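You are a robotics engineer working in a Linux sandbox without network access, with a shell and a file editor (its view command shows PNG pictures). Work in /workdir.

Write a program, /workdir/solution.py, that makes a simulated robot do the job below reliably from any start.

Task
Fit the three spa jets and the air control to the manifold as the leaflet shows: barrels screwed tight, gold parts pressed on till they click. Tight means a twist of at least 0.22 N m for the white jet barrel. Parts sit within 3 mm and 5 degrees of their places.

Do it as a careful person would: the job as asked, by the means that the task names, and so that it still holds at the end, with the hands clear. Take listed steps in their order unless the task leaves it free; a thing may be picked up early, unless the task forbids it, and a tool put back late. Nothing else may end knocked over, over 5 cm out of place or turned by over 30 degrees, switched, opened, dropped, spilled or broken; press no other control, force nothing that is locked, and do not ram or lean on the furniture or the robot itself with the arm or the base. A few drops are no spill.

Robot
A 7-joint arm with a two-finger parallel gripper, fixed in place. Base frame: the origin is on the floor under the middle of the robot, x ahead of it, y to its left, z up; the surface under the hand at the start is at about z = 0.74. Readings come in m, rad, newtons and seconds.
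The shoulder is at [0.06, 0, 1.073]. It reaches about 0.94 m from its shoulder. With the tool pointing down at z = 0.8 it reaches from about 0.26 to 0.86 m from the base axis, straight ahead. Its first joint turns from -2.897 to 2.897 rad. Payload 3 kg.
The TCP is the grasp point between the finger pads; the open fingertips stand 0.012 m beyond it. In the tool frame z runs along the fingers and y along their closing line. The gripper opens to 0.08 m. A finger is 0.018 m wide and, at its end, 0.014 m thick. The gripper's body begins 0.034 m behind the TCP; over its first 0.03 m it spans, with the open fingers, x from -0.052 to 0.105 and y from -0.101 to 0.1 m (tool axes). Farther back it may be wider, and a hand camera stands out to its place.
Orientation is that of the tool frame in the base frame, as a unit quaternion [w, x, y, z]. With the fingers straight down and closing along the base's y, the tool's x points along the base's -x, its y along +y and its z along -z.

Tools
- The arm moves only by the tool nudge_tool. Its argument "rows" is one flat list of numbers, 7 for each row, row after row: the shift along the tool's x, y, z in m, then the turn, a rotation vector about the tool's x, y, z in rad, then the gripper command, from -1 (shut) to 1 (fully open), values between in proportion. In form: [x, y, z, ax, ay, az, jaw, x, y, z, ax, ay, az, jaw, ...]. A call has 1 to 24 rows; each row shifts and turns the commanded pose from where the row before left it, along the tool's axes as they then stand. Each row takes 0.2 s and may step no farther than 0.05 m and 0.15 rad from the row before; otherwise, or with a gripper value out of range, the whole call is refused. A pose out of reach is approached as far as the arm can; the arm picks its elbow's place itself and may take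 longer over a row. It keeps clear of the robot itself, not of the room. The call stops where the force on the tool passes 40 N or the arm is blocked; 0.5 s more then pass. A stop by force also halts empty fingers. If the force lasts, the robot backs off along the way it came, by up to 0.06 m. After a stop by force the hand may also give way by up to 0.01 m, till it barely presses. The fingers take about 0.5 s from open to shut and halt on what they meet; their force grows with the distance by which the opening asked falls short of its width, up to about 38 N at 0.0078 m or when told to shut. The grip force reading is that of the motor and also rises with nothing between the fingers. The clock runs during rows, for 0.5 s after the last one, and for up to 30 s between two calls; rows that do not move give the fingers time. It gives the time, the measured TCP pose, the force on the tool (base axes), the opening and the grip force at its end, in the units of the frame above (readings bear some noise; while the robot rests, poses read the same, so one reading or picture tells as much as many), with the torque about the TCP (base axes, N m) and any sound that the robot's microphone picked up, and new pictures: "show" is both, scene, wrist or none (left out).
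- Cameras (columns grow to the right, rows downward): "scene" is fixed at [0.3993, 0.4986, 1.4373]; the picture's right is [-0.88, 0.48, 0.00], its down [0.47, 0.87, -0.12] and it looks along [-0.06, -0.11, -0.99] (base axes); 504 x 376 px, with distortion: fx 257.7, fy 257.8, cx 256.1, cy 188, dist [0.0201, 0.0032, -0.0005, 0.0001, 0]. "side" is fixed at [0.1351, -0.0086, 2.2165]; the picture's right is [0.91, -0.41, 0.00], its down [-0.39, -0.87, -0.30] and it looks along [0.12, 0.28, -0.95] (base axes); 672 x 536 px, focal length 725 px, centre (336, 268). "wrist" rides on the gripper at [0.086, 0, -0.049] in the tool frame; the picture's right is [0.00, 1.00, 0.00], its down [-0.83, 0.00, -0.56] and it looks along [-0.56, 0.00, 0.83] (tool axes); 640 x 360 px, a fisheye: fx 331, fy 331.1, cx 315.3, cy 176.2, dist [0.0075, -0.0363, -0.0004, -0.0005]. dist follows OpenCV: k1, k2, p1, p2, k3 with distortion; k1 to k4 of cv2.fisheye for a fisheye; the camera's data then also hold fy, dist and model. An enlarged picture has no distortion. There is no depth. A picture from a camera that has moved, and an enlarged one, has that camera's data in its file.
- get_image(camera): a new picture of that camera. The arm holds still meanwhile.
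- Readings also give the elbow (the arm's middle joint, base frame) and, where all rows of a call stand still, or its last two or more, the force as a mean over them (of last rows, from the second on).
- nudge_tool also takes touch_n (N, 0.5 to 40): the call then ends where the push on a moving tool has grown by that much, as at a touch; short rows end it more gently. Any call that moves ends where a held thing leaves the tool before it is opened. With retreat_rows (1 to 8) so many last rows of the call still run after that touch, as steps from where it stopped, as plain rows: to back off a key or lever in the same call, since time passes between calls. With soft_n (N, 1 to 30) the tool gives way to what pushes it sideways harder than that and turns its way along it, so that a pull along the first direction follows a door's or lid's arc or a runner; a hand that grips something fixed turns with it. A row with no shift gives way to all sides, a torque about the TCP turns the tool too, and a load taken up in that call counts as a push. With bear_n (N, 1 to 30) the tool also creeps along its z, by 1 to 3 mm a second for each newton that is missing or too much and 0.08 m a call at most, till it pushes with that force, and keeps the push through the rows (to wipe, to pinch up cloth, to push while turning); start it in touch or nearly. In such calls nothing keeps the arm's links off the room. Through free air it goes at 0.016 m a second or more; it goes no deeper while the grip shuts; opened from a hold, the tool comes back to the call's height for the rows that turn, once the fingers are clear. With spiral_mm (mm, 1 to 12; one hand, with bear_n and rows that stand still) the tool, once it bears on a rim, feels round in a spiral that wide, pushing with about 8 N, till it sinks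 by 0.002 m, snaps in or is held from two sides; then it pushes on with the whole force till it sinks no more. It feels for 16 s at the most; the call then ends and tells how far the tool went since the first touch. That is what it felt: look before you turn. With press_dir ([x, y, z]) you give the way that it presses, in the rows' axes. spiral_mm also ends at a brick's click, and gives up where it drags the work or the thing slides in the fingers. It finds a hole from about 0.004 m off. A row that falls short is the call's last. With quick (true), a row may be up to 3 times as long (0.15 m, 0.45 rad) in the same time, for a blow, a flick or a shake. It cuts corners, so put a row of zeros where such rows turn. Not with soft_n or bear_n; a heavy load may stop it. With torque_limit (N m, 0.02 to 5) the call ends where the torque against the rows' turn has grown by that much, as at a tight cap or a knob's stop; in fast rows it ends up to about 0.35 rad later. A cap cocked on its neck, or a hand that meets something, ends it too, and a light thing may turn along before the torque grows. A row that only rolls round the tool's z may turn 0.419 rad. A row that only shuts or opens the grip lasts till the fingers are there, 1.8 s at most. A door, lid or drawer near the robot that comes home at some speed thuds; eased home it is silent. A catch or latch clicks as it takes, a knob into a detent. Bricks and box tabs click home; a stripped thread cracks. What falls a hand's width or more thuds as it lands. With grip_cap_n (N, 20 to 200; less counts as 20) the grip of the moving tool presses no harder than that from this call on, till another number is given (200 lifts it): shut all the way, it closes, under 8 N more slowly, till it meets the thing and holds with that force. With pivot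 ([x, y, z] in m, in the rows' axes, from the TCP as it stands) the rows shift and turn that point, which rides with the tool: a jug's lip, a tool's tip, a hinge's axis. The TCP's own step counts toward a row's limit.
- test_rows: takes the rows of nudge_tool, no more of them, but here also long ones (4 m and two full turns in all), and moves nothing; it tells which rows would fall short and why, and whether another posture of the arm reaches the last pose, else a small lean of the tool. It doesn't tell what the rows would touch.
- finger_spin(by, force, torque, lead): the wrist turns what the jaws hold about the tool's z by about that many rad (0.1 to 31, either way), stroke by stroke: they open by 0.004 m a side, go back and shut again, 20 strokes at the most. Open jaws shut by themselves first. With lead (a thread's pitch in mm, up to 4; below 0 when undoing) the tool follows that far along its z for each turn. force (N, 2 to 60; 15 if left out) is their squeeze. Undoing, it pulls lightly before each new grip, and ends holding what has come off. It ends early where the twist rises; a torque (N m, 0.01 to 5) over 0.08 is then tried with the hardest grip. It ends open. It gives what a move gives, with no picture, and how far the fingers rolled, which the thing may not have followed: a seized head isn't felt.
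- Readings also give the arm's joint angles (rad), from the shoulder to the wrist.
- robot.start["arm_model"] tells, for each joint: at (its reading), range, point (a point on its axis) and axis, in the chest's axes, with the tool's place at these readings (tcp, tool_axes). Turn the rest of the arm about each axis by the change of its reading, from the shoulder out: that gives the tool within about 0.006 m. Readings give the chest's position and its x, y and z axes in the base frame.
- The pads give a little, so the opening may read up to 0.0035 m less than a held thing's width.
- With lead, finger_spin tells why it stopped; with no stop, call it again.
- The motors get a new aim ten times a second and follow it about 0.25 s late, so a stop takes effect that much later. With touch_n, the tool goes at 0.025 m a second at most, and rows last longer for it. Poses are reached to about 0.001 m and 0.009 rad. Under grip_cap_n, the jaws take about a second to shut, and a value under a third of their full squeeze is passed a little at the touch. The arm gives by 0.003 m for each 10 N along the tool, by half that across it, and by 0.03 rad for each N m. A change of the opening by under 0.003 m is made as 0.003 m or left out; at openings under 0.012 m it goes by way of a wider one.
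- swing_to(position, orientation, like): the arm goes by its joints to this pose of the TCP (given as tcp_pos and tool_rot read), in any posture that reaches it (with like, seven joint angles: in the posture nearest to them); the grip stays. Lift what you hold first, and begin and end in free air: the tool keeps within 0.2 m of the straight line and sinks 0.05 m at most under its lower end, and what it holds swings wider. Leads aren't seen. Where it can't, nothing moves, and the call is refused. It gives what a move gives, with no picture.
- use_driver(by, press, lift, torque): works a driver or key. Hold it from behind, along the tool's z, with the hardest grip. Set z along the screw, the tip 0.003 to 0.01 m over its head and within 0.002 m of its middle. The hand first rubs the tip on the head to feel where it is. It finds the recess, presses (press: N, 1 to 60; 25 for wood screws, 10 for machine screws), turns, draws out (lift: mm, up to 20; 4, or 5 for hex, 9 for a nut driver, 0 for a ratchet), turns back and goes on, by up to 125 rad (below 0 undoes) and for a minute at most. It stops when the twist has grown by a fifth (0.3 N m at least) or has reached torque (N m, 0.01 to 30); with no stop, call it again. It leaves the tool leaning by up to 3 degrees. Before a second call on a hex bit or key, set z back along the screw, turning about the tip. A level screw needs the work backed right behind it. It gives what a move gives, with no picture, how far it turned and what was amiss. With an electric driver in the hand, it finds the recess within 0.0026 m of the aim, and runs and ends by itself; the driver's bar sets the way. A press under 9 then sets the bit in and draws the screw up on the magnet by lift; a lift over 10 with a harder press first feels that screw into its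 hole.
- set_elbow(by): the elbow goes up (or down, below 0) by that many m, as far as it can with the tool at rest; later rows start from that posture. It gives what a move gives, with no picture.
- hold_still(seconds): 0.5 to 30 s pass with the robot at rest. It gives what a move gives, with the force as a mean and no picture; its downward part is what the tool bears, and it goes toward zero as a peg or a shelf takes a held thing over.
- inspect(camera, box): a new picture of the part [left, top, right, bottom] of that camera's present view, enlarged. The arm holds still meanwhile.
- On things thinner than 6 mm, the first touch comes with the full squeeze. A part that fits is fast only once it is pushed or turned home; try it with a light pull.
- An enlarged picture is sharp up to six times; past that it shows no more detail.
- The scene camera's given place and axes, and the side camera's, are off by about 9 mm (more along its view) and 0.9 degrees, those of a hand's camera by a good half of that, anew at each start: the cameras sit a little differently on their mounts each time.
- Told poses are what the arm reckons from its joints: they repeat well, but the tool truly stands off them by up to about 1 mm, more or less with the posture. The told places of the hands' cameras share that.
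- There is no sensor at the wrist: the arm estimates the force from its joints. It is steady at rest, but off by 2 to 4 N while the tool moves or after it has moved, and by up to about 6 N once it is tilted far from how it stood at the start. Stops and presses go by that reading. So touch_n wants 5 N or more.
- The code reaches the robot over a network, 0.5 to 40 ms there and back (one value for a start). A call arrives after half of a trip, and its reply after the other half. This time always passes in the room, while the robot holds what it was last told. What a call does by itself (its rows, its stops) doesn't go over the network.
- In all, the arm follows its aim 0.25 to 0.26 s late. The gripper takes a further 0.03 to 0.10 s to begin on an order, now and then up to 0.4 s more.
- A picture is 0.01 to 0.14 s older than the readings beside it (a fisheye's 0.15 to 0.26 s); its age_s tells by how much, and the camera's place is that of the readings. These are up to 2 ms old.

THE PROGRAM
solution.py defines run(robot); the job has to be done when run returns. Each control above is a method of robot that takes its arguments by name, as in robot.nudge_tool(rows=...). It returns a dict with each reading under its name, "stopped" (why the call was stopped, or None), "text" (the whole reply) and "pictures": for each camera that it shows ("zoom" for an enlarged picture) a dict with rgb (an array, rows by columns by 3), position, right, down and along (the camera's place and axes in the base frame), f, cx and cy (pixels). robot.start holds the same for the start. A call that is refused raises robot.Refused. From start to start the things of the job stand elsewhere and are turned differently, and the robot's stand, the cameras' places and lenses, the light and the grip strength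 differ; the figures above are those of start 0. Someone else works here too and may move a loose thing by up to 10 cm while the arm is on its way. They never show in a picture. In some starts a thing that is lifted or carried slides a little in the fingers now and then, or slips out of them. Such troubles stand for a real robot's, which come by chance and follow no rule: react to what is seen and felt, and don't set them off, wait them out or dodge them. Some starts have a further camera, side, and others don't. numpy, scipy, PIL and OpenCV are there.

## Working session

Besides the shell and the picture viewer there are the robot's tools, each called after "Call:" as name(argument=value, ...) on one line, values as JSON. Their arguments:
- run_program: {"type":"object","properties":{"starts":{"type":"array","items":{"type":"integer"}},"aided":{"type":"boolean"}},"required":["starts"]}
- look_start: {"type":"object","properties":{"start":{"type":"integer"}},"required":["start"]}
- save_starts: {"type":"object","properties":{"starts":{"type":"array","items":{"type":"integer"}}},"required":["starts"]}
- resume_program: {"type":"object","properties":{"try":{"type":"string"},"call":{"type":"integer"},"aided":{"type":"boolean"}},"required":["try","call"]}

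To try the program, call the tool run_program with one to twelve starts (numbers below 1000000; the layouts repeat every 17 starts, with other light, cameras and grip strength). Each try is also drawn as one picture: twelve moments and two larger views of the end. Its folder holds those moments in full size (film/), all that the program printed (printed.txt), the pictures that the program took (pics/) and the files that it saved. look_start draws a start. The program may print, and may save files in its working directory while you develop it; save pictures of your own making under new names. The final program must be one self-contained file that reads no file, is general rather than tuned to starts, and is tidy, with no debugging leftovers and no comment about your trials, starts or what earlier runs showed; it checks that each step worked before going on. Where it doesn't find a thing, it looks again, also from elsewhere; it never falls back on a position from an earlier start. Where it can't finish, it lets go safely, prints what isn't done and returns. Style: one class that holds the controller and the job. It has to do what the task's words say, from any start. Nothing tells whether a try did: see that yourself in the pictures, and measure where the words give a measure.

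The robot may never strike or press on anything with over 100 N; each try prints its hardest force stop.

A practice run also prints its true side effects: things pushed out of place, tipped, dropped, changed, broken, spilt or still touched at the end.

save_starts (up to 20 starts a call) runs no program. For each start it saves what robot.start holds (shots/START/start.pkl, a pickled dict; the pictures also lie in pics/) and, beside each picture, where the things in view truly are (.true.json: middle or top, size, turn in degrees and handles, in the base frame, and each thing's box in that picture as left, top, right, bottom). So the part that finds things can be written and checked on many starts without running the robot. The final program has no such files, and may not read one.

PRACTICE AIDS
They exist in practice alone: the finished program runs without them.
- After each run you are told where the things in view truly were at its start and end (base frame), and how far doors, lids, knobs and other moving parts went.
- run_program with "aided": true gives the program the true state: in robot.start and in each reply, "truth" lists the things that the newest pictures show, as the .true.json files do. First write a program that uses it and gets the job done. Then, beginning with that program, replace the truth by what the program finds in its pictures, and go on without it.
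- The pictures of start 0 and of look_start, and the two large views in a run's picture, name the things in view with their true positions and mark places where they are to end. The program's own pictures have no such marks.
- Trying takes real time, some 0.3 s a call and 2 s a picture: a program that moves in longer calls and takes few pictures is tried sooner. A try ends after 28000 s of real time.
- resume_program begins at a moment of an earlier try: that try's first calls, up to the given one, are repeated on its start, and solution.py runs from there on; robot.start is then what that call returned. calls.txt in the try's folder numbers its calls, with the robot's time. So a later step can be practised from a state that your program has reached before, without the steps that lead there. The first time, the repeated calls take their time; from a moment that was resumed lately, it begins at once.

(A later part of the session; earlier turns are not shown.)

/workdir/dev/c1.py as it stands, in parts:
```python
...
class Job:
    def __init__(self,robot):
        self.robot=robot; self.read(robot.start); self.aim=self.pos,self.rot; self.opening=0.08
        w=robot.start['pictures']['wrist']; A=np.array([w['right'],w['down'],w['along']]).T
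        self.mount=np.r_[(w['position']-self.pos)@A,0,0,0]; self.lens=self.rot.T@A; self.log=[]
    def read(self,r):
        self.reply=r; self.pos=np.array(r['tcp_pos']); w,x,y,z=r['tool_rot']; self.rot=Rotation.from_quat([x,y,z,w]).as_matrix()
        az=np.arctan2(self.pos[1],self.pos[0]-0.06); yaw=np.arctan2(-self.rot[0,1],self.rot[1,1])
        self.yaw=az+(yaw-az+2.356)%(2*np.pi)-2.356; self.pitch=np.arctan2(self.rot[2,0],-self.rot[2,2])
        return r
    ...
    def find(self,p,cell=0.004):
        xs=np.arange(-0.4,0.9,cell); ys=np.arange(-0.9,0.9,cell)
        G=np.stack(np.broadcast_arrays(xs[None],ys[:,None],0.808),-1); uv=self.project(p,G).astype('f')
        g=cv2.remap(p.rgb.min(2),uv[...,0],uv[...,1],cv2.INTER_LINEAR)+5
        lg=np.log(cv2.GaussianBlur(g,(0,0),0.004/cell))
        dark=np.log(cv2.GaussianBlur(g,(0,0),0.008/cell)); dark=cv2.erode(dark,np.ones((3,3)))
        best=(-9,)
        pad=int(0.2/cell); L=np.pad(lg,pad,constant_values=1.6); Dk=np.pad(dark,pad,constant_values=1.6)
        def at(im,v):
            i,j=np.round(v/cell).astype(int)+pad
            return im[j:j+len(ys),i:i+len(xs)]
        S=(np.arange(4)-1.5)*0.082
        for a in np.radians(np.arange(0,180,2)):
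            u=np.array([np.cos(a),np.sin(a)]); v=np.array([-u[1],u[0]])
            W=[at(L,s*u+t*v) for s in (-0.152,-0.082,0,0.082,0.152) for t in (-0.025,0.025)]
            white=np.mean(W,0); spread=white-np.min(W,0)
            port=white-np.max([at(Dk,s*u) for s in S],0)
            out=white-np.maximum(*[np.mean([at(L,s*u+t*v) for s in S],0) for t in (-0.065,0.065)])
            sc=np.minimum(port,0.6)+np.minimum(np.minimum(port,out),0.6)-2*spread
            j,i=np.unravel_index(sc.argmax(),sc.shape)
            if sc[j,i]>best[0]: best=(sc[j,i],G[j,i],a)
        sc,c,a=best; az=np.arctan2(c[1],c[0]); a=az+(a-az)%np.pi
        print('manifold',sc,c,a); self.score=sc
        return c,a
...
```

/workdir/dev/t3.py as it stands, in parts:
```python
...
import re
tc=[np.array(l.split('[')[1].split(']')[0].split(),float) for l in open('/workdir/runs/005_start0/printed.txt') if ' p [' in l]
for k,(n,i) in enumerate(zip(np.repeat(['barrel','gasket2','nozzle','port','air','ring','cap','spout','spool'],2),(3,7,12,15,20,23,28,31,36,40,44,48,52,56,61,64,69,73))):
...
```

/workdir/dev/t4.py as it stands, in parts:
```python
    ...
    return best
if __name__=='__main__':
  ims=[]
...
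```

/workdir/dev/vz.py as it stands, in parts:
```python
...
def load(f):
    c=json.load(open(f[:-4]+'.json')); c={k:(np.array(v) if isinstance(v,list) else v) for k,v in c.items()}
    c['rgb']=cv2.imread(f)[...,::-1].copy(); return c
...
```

View /workdir/pics/m.png

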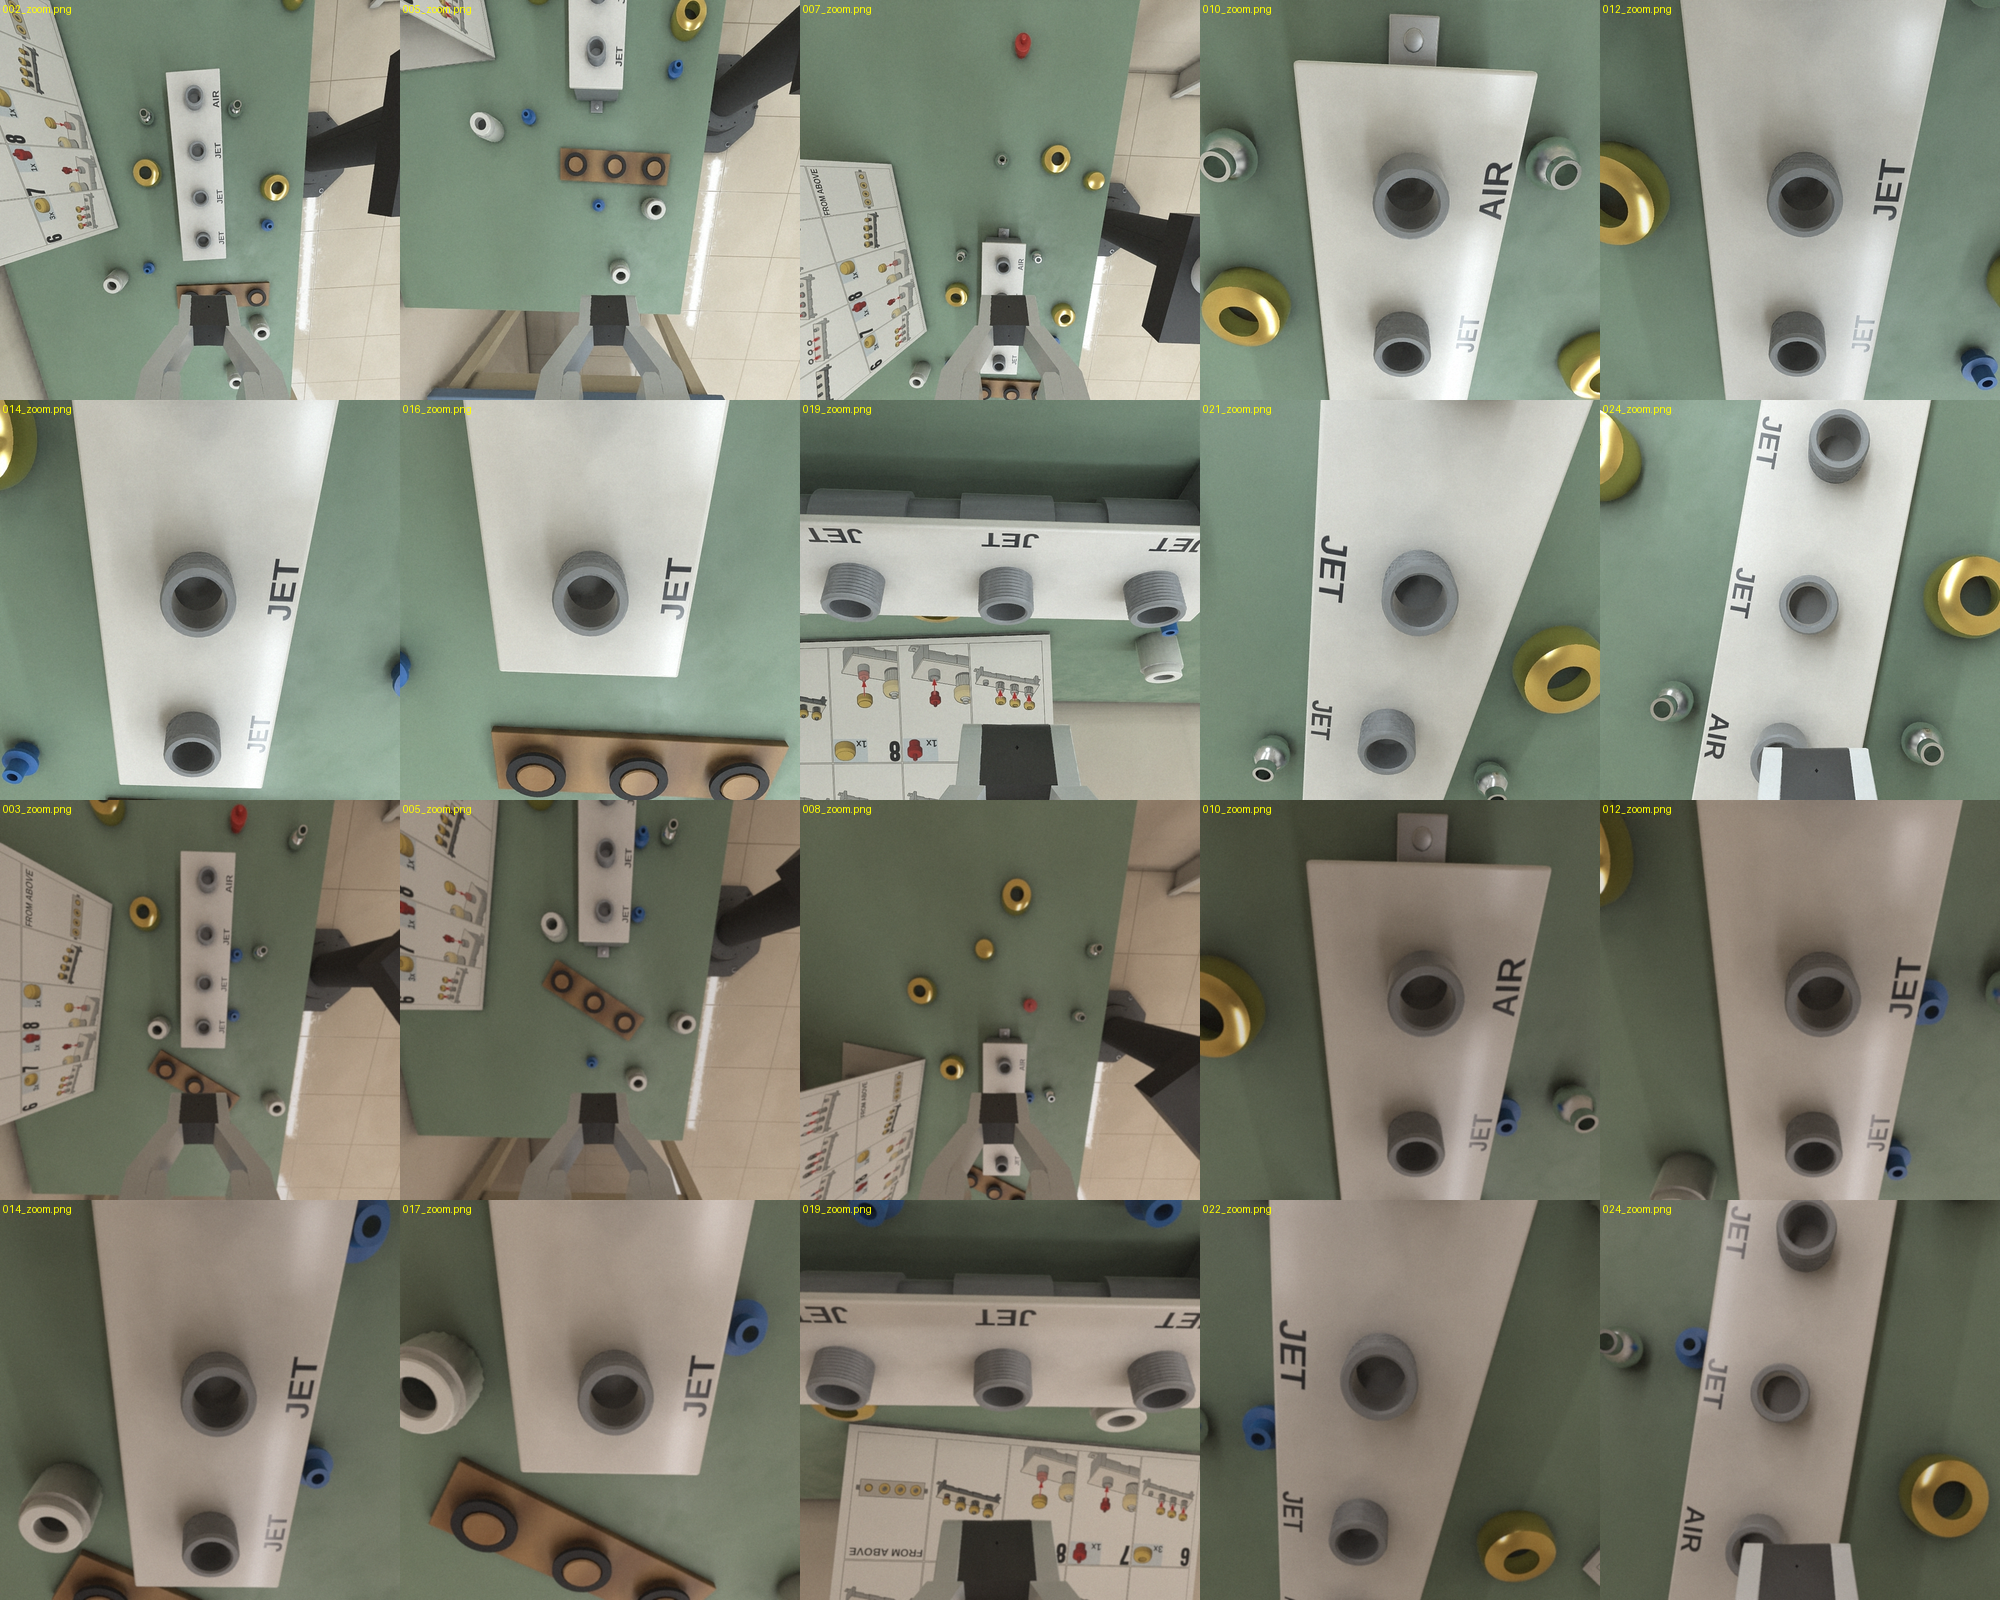

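```bash
cd /workdir; cat > dev/v1.py <<'E'
from types import SimpleNamespace as Record
import cv2, numpy as np, pickle, glob, time
from scipy.optimize import least_squares
from scipy.spatial.transform import Rotation
np.set_printoptions(precision=2, suppress=True, linewidth=200)
UP=np.array([0,0,1.0]); TABLE=0.74
PORT=[(10.5,0,0),(15.05,0,1),(15.05,18.6,0),(14.1,20.1,1),(11.5,20.1,1),(10.5,19.1,1)]
def shape(profile):
    V=np.array(profile,float); solid=np.zeros((640,400),np.uint8)
    cv2.fillPoly(solid,[np.round((V[:,:2]+[0,5])*10).astype(np.int32)],1)
    return Record(profile=V[:,:2]/1e3,crease=V[:,2]>0,solid=cv2.erode(solid,np.ones((5,5),np.uint8)))
def frame(axis):
    side=np.cross([0.6,0.1,0.79],axis); side/=np.linalg.norm(side)
    return np.array([side,np.cross(axis,side),axis])
class V:
    def camera(self,pic,mount=None):
        mount=self.mount if mount is None else mount
        return pic.origin+pic.axes@mount[:3], pic.axes@Rotation.from_rotvec(mount[3:]).as_matrix()
    def project(self,pic,P,mount=None):
        eye,axes=self.camera(pic,mount); d=(P-eye)@axes
        return pic.centre+pic.f*d[...,:2]/np.maximum(d[...,2:],1e-3)
    def back(self,pic,uv,z):
        eye,axes=self.camera(pic); d=np.concatenate([(uv-pic.centre)/pic.f,np.ones_like(uv[...,:1])],-1)@axes.T
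        return eye+d*(z-eye[2])/d[...,2:]
    @staticmethod
    def sample(im,uv):
        uv=uv.astype(np.float32)
        return cv2.remap(im,uv[...,0],uv[...,1],cv2.INTER_LINEAR,borderMode=cv2.BORDER_REPLICATE)
    def outline(self,sh,eye):
        r,z=sh.profile.T; dr,dz=(np.roll(sh.profile,-1,0)-sh.profile).T
        away,bearing=np.hypot(*eye[:2])+1e-6,np.arctan2(eye[1],eye[0])
        turn=np.linspace(0,2*np.pi,90,endpoint=False)
        facing=dz[:,None]*(away*np.cos(turn-bearing)-r[:,None])>(dr*(eye[2]-z))[:,None]
        before=np.roll(facing,1,0)
        i,j=np.nonzero(np.where(sh.crease[:,None],facing|before,facing!=before)&(r[:,None]>0))
        c,s=np.cos(turn[j]),np.sin(turn[j])
        pts=[np.c_[r[i]*c,r[i]*s,z[i]]]; tan=[np.c_[-s,c,0*c]]
        for i in np.nonzero(dz>5e-4)[0]:
            cos=(r[i]+dr[i]/dz[i]*(eye[2]-z[i]))/away
            if abs(cos)<1:
                n=int(np.hypot(dr[i],dz[i])/0.001)+1; t=(np.arange(n)[:,None]+0.5)/n
                for a in bearing+np.arccos(cos)*np.array([-1,1]):
                    out=np.array([np.cos(a),np.sin(a),0]); d=dr[i]*out+dz[i]*UP
                    pts.append(r[i]*out+z[i]*UP+t*d); tan.append(0*t+d/np.linalg.norm(d))
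        pts,tan=np.vstack(pts),np.vstack(tan)
        ray=eye-pts; ray/=np.linalg.norm(ray,axis=1)[:,None]
        Q=pts[:,None]+ray[:,None]*np.arange(0.0005,0.06,0.0006)[:,None]
        hid=sh.solid[np.clip((Q[...,2]*1e4+50.5).astype(int),0,639),np.minimum((np.hypot(Q[...,0],Q[...,1])*1e4+0.5).astype(int),399)].any(1)
        return pts[~hid],tan[~hid]
    def edges(self,pic,sh,foot,axis):
        F=frame(axis); pts,tan=self.outline(sh,F@(self.camera(pic)[0]-foot)); pts,tan=pts@F,tan@F
        uv=self.project(pic,foot+pts); d=self.project(pic,foot+pts+1e-4*tan)-uv
        return pts,uv,d[:,::-1]*[1,-1]/np.linalg.norm(d,axis=1)[:,None]
    def snap(self,pic,uv,nrm,reach):
        t=np.arange(-reach-1.5,reach+1.6,0.5)
        s=self.sample(pic.soft,uv[:,None]+nrm[:,None]*t[:,None])
        g=np.linalg.norm(s[:,2:]-s[:,:-2],axis=-1); t=t[1:-1]
        a,b,c=g[:,:-2],g[:,1:-1],g[:,2:]; t=t[1:-1]
        peak=np.where((b>=a)&(b>c),np.sqrt(b)*np.exp(-(t/reach)**2),0); i=peak.argmax(1); k=np.arange(len(i))
        a,b,c=a[k,i],b[k,i],c[k,i]
        off=t[i]+0.25*np.clip((a-c)/np.minimum(a-2*b+c,-1e-9),-2,2)
        ok=(peak[k,i]>0)&(uv.min(1)>3)&(uv.max(1)<len(pic.soft)-4)
        return off,np.clip(b/pic.grain-1,0,1)*ok
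    def shift(self,pic,uv,nrm,reach):
        """coarse search"""
        k=2; R=int(reach/k); acc=np.zeros((2*R+1,2*R+1),np.float32); n=pic.ridges.shape[1]
        bins=np.round(np.arctan2(nrm[:,1],nrm[:,0])/np.pi*8).astype(int)%8
        M=np.pad(pic.ridges,((0,0),(2*R,2*R),(2*R,2*R)))
        for (u,v),b in zip(np.round((uv-0.5)/k).astype(int)+R,bins):
            if 0<=min(u,v) and max(u,v)<n+2*R: acc+=M[b,v:v+2*R+1,u:u+2*R+1]
        j,i=np.unravel_index(acc.argmax(),acc.shape)
        return k*np.array([i-R,j-R],float),acc.max()/len(uv)
    def develop(self,c,origin):
        rgb=c['rgb'].astype(np.float32); soft=cv2.GaussianBlur(np.sqrt(rgb+8),(0,0),1.0)
        gy,gx=np.gradient(soft,axis=(0,1)); grain=max(0.06,2*np.median(np.linalg.norm(gx,axis=2)))
        small=cv2.resize(soft,None,fx=0.5,fy=0.5,interpolation=cv2.INTER_AREA); gy,gx=np.gradient(small,axis=(0,1))
        full=np.sqrt((gx**2+gy**2).sum(2)); ridges=[]
        for a in np.arange(8)*np.pi/8:
            g=np.linalg.norm(gx*np.cos(a)+gy*np.sin(a),axis=2)
            ridges.append((np.minimum(full/(4*grain),1)*(g/(full+1e-6))**8).astype(np.float32))
        A=np.array([c['right'],c['down'],c['along']]).T
        return Record(rgb=rgb,soft=soft,grain=grain,ridges=np.array(ridges),origin=origin,axes=Rotation.from_matrix(A).as_matrix(),f=c['f'],centre=np.array([c['cx'],c['cy']]))
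    def calibrate(self,pics,ports):
        sh=shape(PORT); m0=self.mount.copy(); seen=[]
        for pic in pics:
            eye,axes=self.camera(pic)
            for k,p in enumerate(ports):
                d=(p+0.01*UP-eye)@axes; uv=self.project(pic,p+0.01*UP)
                if d[1]<0.27*d[2] and uv.min()>40 and uv.max()<600:
                    pts,uv,nrm=self.edges(pic,sh,p,UP)
                    off,score=self.shift(pic,uv,nrm,0.028*pic.f/d[2])
                    seen.append([pic,k,off,score])
        self.scores=[s[3] for s in seen]
        x=np.r_[m0,ports[:,:2].ravel(),ports[0,2],np.zeros(2*len(pics))]
        unpack=lambda x:np.c_[x[6:14].reshape(4,2),np.full(4,x[14])]
        for reach in (0,5,3,2):
            obs=[]
            for pic,k,off,_ in seen:
                n=[p is pic for p in pics].index(True)
                pts,uv,nrm=self.edges(pic,sh,ports[k],UP)
                if reach:
                    off=x[15+2*n:17+2*n]*pic.f/0.2
                    t,w=self.snap(pic,uv+off,nrm,reach); obs.append((pic,n,k,pts,nrm,uv+off+nrm*t[:,None],w))
                else: obs.append((pic,n,k,pts,nrm,uv+off,np.full(len(uv),0.2)))
            def res(x):
                P=unpack(x); out=[(x[:6]-m0)/0.01,x[15:]/0.0003]
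                for pic,n,k,pts,nrm,goal,w in obs:
                    e=((self.project(pic,P[k]+pts,x[:6])+x[15+2*n:17+2*n]*pic.f/0.2-goal)*nrm).sum(1)
                    out.append(0.3*w*np.arcsinh(e/(0.7 if reach else 4)))
                return np.concatenate(out)
            r=least_squares(res,x,x_scale=1e-3,max_nfev=12); x=r.x; self.mount=x[:6]; ports=unpack(x)
        self.slack=x[15:].reshape(-1,2); self.cov=np.sqrt(np.diag(np.linalg.inv(r.jac.T@r.jac)))
        self.sup=[np.mean((abs(((self.project(pic,ports[k]+pts)+x[15+2*n:17+2*n]*pic.f/0.2-goal)*nrm).sum(1))<1)*w) for pic,n,k,pts,nrm,goal,w in obs]
        return ports
def logs():
    for d in sorted(glob.glob('/workdir/runs/01[34]_start*')):
        st,log=pickle.load(open(d+'/log.pkl','rb')); v=V(); w=st['pictures']['wrist']; A=np.array([w['right'],w['down'],w['along']]).T
        v.mount=np.r_[(w['position']-st['tcp_pos'])@A,0,0,0]
        pics=[]
        for l in log:
            if l[0]!='move': p=v.develop(l[3],l[1]); p.tag=l[0]; p.truth=l[4]; p.rot=l[2]; p.told=np.array(l[3]['position']); pics.append(p)
        t=open(d+'/printed.txt').read().split('manifold')[-1].replace('[',' ').replace(']',' ').split(); c=np.array(t[1:4],float); a=float(t[4]); c[2]=0.801
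        yield d,v,pics,c+np.outer(np.arange(4)-1.5,[np.cos(a),np.sin(a),0])*0.082
if __name__=='__main__':
    out={}
    for d,v,pics,ports in logs():
        t=time.time(); m0=v.mount.copy(); P=v.calibrate(pics[:1]+pics[3:],ports)
        print(d[-2:],'m',v.mount*1e3,'z %.1f'%(P[0,2]*1e3),'sp',np.linalg.norm(np.diff(P,axis=0),axis=1)*1e3,'sl %.2f'%(abs(v.slack).max()*1e3),'sc %.2f sup %.2f %.2f'%(min(v.scores),min(v.sup),np.mean(v.sup)),'g %.2f'%pics[3].grain,'%.1fs'%(time.time()-t))
        out[d]=(v.mount,P)
    print(v.cov*1e3)
    pickle.dump(out,open('/workdir/dev/cal.pkl','wb'))
E
python3 dev/v1.py
```

```text
17 m [   1.13  -44.96 -101.37    4.2    -0.67   -4.03] z 802.2 sp [82.18 82.33 82.31] sl 0.67 sc 0.56 sup 0.71 0.87 g 0.06 4.6s
18 m [  -0.93  -41.6  -102.53   -2.94    3.49   -2.67] z 802.4 sp [82.01 82.37 82.28] sl 0.80 sc 0.58 sup 0.33 0.78 g 0.06 4.6s
19 m [  0.63 -40.92 -93.6    3.85  -2.7    2.23] z 802.9 sp [82.26 82.28 82.54] sl 0.60 sc 0.72 sup 0.66 0.83 g 0.07 3.7s
20 m [ -0.   -40.9  -89.49   2.29   9.21  -2.28] z 801.9 sp [82.08 82.32 82.49] sl 1.22 sc 0.69 sup 0.52 0.75 g 0.07 3.7s
21 m [  2.21 -44.01 -92.83  -3.64   0.08  12.56] z 800.9 sp [82.09 82.31 82.3 ] sl 0.74 sc 0.70 sup 0.65 0.86 g 0.06 4.6s
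22 m [ -0.84 -41.9  -92.91   3.62  11.2    3.8 ] z 802.0 sp [82.06 82.34 82.49] sl 0.80 sc 0.67 sup 0.60 0.81 g 0.06 10.4s
23 m [ -1.16 -47.57 -93.16  -3.53   5.96   7.48] z 802.0 sp [82.02 82.46 82.46] sl 0.75 sc 0.73 sup 0.57 0.79 g 0.06 8.2s
24 m [  5.07 -41.9  -98.57  -6.34   1.69  11.69] z 802.8 sp [82.14 82.36 82.43] sl 0.71 sc 0.63 sup 0.68 0.85 g 0.06 5.7s
25 m [ -1.85 -41.21 -87.68  -5.93   0.68  10.98] z 801.9 sp [82.06 82.43 82.33] sl 0.86 sc 0.49 sup 0.53 0.81 g 0.07 6.7s
26 m [ -2.62 -44.63 -82.16  -2.35   3.16   0.71] z 802.6 sp [82.16 82.32 82.55] sl 0.64 sc 0.56 sup 0.62 0.81 g 0.06 6.6s
27 m [ -4.33 -38.61 -88.84  -4.37  -3.98  -1.46] z 802.1 sp [82.05 82.42 82.27] sl 0.85 sc 0.54 sup 0.54 0.84 g 0.06 8.6s
28 m [ -3.82 -43.07 -90.31  -2.33  -0.85  -5.15] z 802.0 sp [82.01 82.32 82.33] sl 0.73 sc 0.75 sup 0.66 0.85 g 0.08 7.7s
29 m [  2.21 -40.11 -85.59  -0.02  -8.37  -0.55] z 802.3 sp [82.25 82.28 82.35] sl 1.06 sc 0.59 sup 0.55 0.79 g 0.06 8.6s
30 m [ -2.11 -43.91 -90.07   7.96  -4.46  -5.81] z 802.2 sp [82.08 82.39 82.39] sl 0.57 sc 0.72 sup 0.72 0.84 g 0.08 9.8s
31 m [  0.86 -42.09 -85.86   2.8   -7.07  14.66] z 803.3 sp [81.97 82.31 82.4 ] sl 0.69 sc 0.58 sup 0.66 0.85 g 0.06 4.7s
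32 m [  2.81 -45.5  -97.22  -1.39  -5.9    7.39] z 802.0 sp [81.97 82.36 82.57] sl 0.88 sc 0.59 sup 0.62 0.80 g 0.07 4.2s
33 m [  0.69 -41.75 -93.88  -0.69   1.28   5.48] z 802.3 sp [81.96 82.28 82.47] sl 0.75 sc 0.62 sup 0.71 0.84 g 0.07 4.3s
[0.19 0.25 0.31 0.77 1.2  0.83 0.14 0.13 0.11 0.11 0.08 0.09 0.13 0.15 0.33 0.15 0.14 0.18 0.14 0.14 0.13 0.14 0.13 0.24 0.18 0.15 0.16 0.18 0.16 0.17 0.21]
```

```bash
cd /workdir/dev; cat > t5.py <<'E'
from v1 import *
cal=pickle.load(open('cal.pkl','rb')); ims=[]
for d,v,pics,ports in logs():
    v.mount,P=cal[d]; pic=pics[7]
    R=pic.axes@np.array([[0,1,0],[-0.827,0,-0.5623],[-0.5623,0,0.827]])
    ys,zs=np.meshgrid(np.arange(-0.02,0.02,0.0001),np.arange(0.017,0.002,-0.0001))
    Q=pic.origin+np.stack([0*ys+0.009,ys,zs],-1)@R.T
    im=np.clip(v.sample(pic.rgb,v.project(pic,Q))*1.5,0,255).astype('u1')[...,::-1].copy()
    cv2.line(im,(200,0),(200,150),(0,255,0)); cv2.line(im,(0,50),(400,50),(0,255,0)); cv2.putText(im,d[-2:],(3,20),0,0.6,(0,255,255))
    for x in (100,300): cv2.line(im,(x,0),(x,150),(0,255,255))
    ims.append(im)
ims+=[0*ims[0]]*3
cv2.imwrite('../pics/m.png',np.vstack([np.hstack(ims[i:i+4]) for i in range(0,20,4)]))
E
python3 t5.py
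```

```text
(no output)
```

View /workdir/pics/m.png

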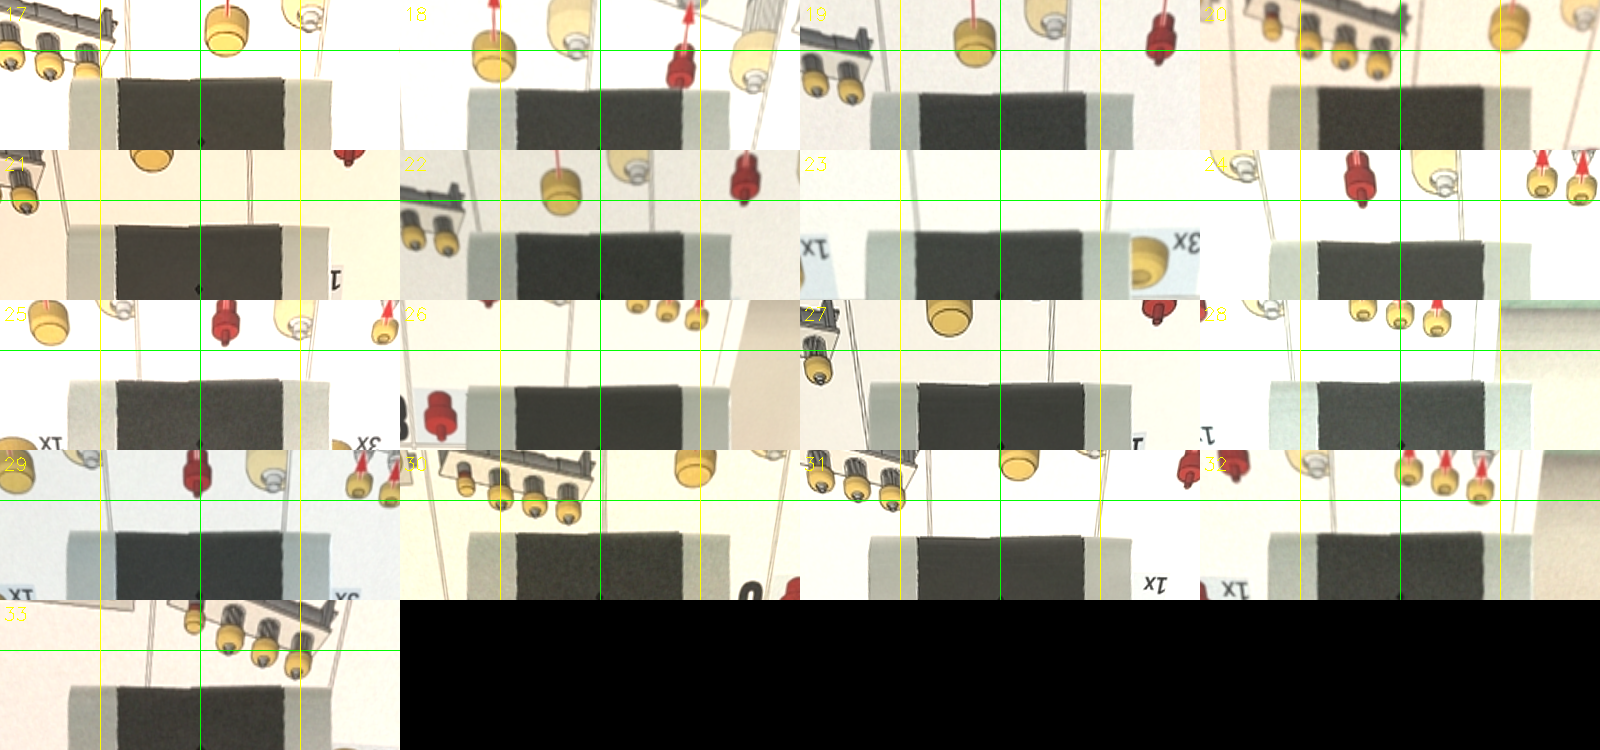

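```bash
cd /workdir/dev; cat > t6.py <<'E'
from v1 import *
cal=pickle.load(open('cal.pkl','rb')); ims=[]; tops=[]
for d,v,pics,ports in logs():
    v.mount,P=cal[d]; c=P.mean(0); u=P[3]-P[0]; u/=np.linalg.norm(u); w=np.cross(u,UP)
    line=d[-2:]
    for pic in pics[:3]:
        L=np.log(cv2.GaussianBlur(pic.rgb,(0,0),1.0)+4); ch=np.stack([L[...,0]-L[...,1],L[...,2]-L[...,1],L[...,1]],-1); pic.ch=ch
        s,t=np.meshgrid(np.linspace(-0.5,0.5,100),np.r_[np.linspace(-0.12,-0.07,6),np.linspace(0.07,0.12,6)])
        uv=v.project(pic,np.r_[c[:2],0.741]+s[...,None]*u+t[...,None]*w); ok=(uv.min(-1)>0)&(uv[...,1]<450)
        tb=v.sample(ch,uv)[ok]; pic.tb=np.median(tb,0)
        s,t=np.meshgrid([-0.082,0,0.082,-0.152,0.152],np.linspace(-0.03,0.03,6)); uv=v.project(pic,c+s[...,None]*u+t[...,None]*w); ok=(uv.min(-1)>0)&(uv[...,1]<450)
        line+=' | tb %s'%pic.tb
        if pic is pics[0]: line+=' mad %s wh %s'%(np.round(1.5*np.median(abs(tb-pic.tb),0),3).tolist(),np.median(v.sample(ch,uv)[ok],0)-pic.tb)
    print(line)
    if d[-2:] in('20','22','28','32'):
        for pic in pics[:3]:
            e=pic.ch-pic.tb
            ims.append(np.clip(np.stack([np.hypot(e[...,0],e[...,1])/0.25,e[...,2]/0.8,-e[...,2]/0.8],-1)*255,0,255).astype('u1')[...,::-1])
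    if d[-2:] in('17','28'):
        s,t=np.meshgrid(np.arange(0.25,-0.25,-0.0005),np.arange(0.075,-0.075,-0.0005))
        tops.append(v.sample(pics[0].rgb,v.project(pics[0],c+s[...,None]*u+t[...,None]*w)).astype('u1')[...,::-1])
cv2.imwrite('../pics/m.png',cv2.resize(np.vstack([np.hstack(ims[i:i+4]) for i in range(0,12,4)]),None,fx=0.7,fy=0.7,interpolation=cv2.INTER_AREA))
cv2.imwrite('../pics/m2.png',np.vstack(tops))
E
python3 t6.py
```

```text
17 | tb [-0.05 -0.2   4.82] mad [0.008999999612569809, 0.019999999552965164, 0.0860000029206276] wh [0.14 0.12 0.43] | tb [-0.06 -0.19  5.01] | tb [-0.05 -0.21  4.82]
18 | tb [-0.11 -0.16  4.74] mad [0.009999999776482582, 0.019999999552965164, 0.08699999749660492] wh [0.15 0.11 0.42] | tb [-0.11 -0.15  4.83] | tb [-0.1  -0.17  4.68]
19 | tb [-0.12 -0.14  4.68] mad [0.010999999940395355, 0.024000000208616257, 0.10999999940395355] wh [0.14 0.11 0.46] | tb [-0.13 -0.13  4.74] | tb [-0.12 -0.15  4.71]
20 | tb [-0.06 -0.2   4.58] mad [0.009999999776482582, 0.026000000536441803, 0.10999999940395355] wh [0.14 0.12 0.46] | tb [-0.06 -0.19  4.6 ] | tb [-0.06 -0.21  4.63]
21 | tb [-0.04 -0.22  4.68] mad [0.00800000037997961, 0.020999999716877937, 0.09000000357627869] wh [0.14 0.12 0.46] | tb [-0.05 -0.22  4.7 ] | tb [-0.04 -0.22  4.64]
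22 | tb [-0.12 -0.16  4.76] mad [0.00800000037997961, 0.017999999225139618, 0.05900000035762787] wh [0.14 0.12 0.44] | tb [-0.13 -0.15  4.97] | tb [-0.12 -0.17  4.85]
23 | tb [-0.15 -0.15  4.9 ] mad [0.007000000216066837, 0.01600000075995922, 0.09600000083446503] wh [0.15 0.11 0.4 ] | tb [-0.15 -0.14  4.92] | tb [-0.14 -0.15  4.84]
24 | tb [-0.13 -0.17  4.83] mad [0.00800000037997961, 0.019999999552965164, 0.07800000160932541] wh [0.14 0.11 0.44] | tb [-0.13 -0.16  5.01] | tb [-0.12 -0.18  4.87]
25 | tb [-0.08 -0.16  4.77] mad [0.008999999612569809, 0.019999999552965164, 0.06800000369548798] wh [0.14 0.11 0.4 ] | tb [-0.08 -0.16  4.78] | tb [-0.07 -0.17  4.74]
26 | tb [-0.1  -0.18  4.77] mad [0.00800000037997961, 0.020999999716877937, 0.08799999952316284] wh [0.14 0.11 0.44] | tb [-0.1  -0.17  4.85] | tb [-0.1  -0.19  4.79]
27 | tb [-0.13 -0.15  4.74] mad [0.007000000216066837, 0.014000000432133675, 0.04500000178813934] wh [0.15 0.12 0.46] | tb [-0.13 -0.15  4.77] | tb [-0.12 -0.16  4.75]
28 | tb [-0.15 -0.14  4.91] mad [0.00800000037997961, 0.01899999938905239, 0.08500000089406967] wh [0.15 0.11 0.41] | tb [-0.16 -0.14  4.97] | tb [-0.15 -0.15  4.92]
29 | tb [-0.15 -0.12  4.71] mad [0.009999999776482582, 0.02199999988079071, 0.10899999737739563] wh [0.14 0.11 0.44] | tb [-0.15 -0.12  4.85] | tb [-0.14 -0.13  4.78]
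30 | tb [-0.09 -0.22  4.83] mad [0.010999999940395355, 0.01899999938905239, 0.05700000002980232] wh [0.14 0.12 0.42] | tb [-0.09 -0.21  4.88] | tb [-0.08 -0.22  4.79]
31 | tb [-0.1  -0.17  4.79] mad [0.009999999776482582, 0.017000000923871994, 0.07900000363588333] wh [0.14 0.12 0.47] | tb [-0.11 -0.16  4.81] | tb [-0.1  -0.17  4.77]
32 | tb [-0.11 -0.17  4.83] mad [0.009999999776482582, 0.019999999552965164, 0.0949999988079071] wh [0.15 0.11 0.41] | tb [-0.12 -0.16  4.88] | tb [-0.11 -0.17  4.81]
33 | tb [-0.08 -0.16  4.72] mad [0.008999999612569809, 0.017999999225139618, 0.08699999749660492] wh [0.14 0.12 0.47] | tb [-0.09 -0.16  4.72] | tb [-0.08 -0.17  4.64]
```

View /workdir/pics/m.png

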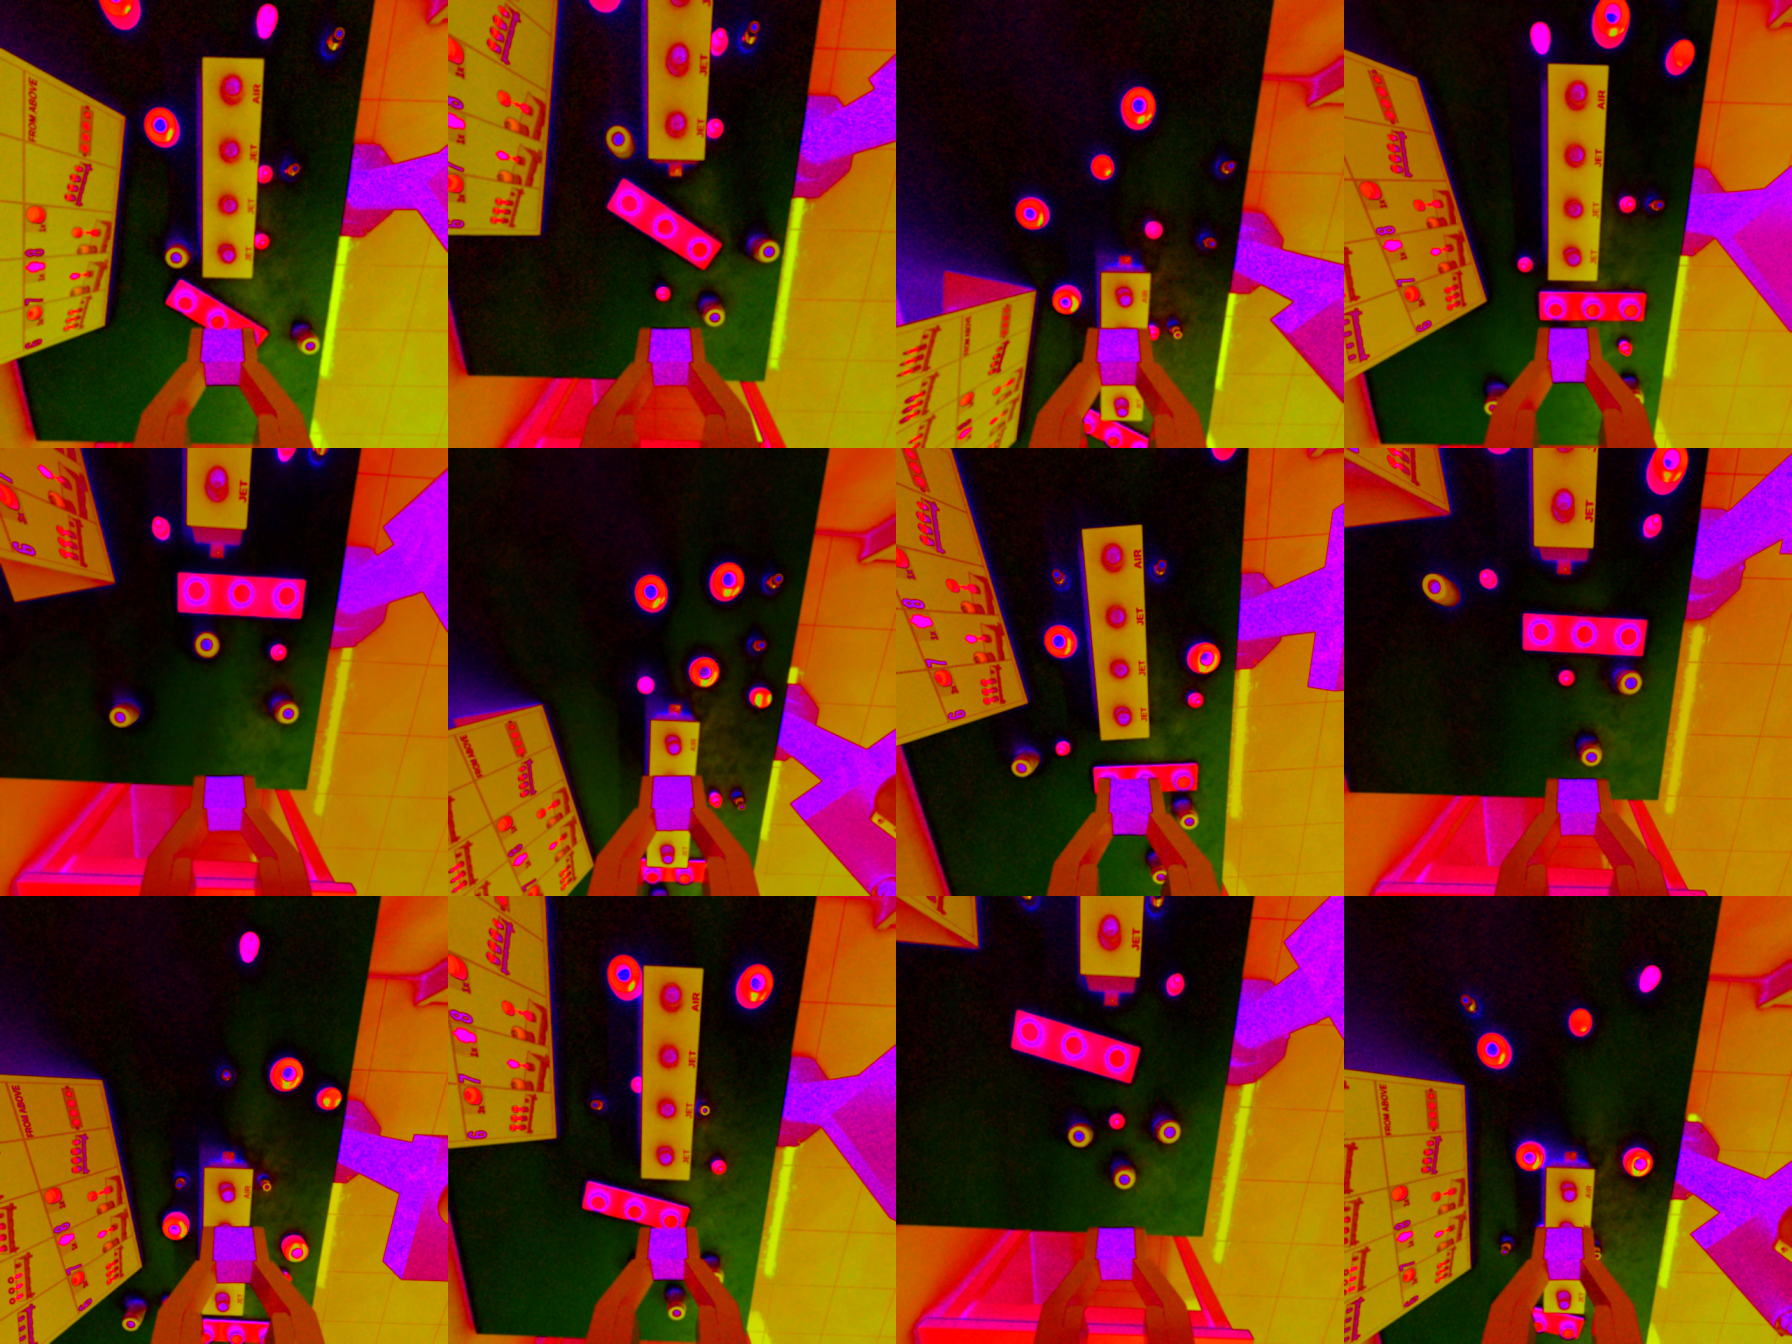

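View /workdir/pics/m2.png

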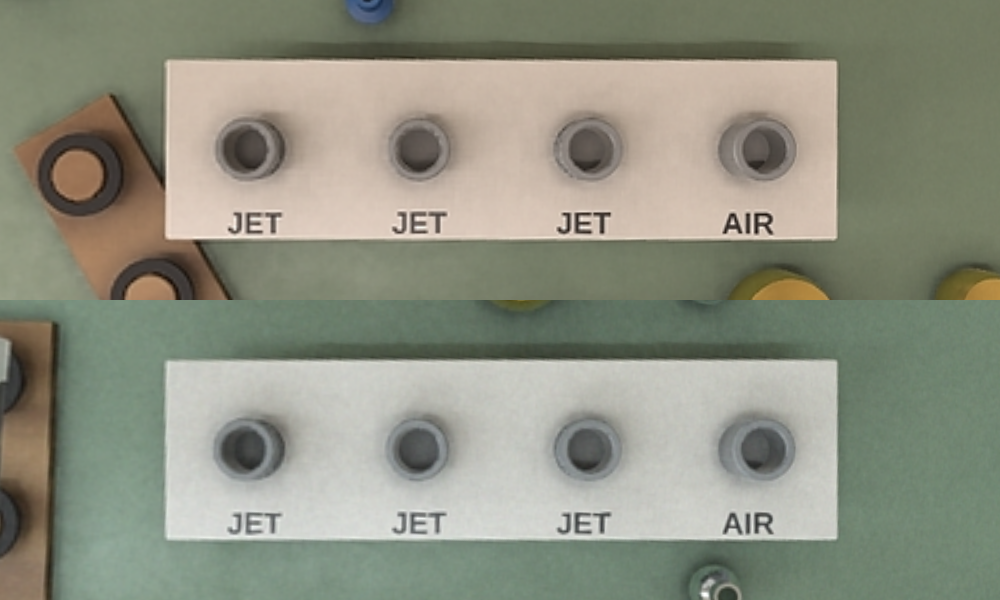

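```bash
cd /workdir/dev; cat > t7.py <<'E'
from v1 import *
cal=pickle.load(open('cal.pkl','rb')); ims=[]
for d,v,pics,ports in logs():
    if d[-2:] not in('20','28'): continue
    v.mount,P=cal[d]; c=P.mean(0); c[2]=0.74; u=P[3]-P[0]; u/=np.linalg.norm(u); w=np.cross(u,UP)
    s,t=np.meshgrid(np.arange(0.4,-0.4,-0.00125),np.arange(0.5,0,-0.00125))
    ims.append(np.hstack([v.sample(p.rgb,v.project(p,c+s[...,None]*u+t[...,None]*w)).astype('u1')[...,::-1] for p in pics[:3]]))
    for p in pics[:3]:
        e=v.camera(p)[0]-c; print(d[-2:],e@u*1e3,e@w*1e3,e[2]*1e3)
cv2.imwrite('../pics/m.png',np.vstack(ims))
E
python3 t7.py; cd ..; python3 - <<'E'
import pickle,numpy as np
s=pickle.load(open('shots/11/start.pkl','rb'))
def ray(c,u,v):
    d=c['along']+c['right']*(u-c['cx'])/c['f']+c['down']*(v-c['cy'])/c['f']; return c['position'],d/np.linalg.norm(d)
def tri(a,b):
    M=0;r=0
    for p,d in (a,b): Q=np.eye(3)-np.outer(d,d); M=M+Q; r=r+Q@p
    return np.linalg.solve(M,r).round(3)
P=s['pictures']
for a,b in (((371,90),(446,458)),((469,153),(203,523)),((383,229),(221,434)),((327,165),(402,387))):
    print(tri(ray(P['scene'],*a),ray(P['side'],*b)))
E
```

```text
20 47.278819398588915 9.364597100257475 432.67227904760296
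20 246.64296099580926 4.250560113396472 432.2354535083066
20 -279.66508090480767 14.754015858737292 430.37856580245773
28 20.591916447167442 -0.5724557588346889 432.21663765239526
28 329.1019733566972 -12.660598869623197 431.52103570239376
28 -279.5412444646006 11.052994031019924 433.6072466081142
[0.946 0.21  1.042]
[ 1.    -0.203  0.994]
[ 0.848 -0.224  0.739]
[0.808 0.193 0.723]
```

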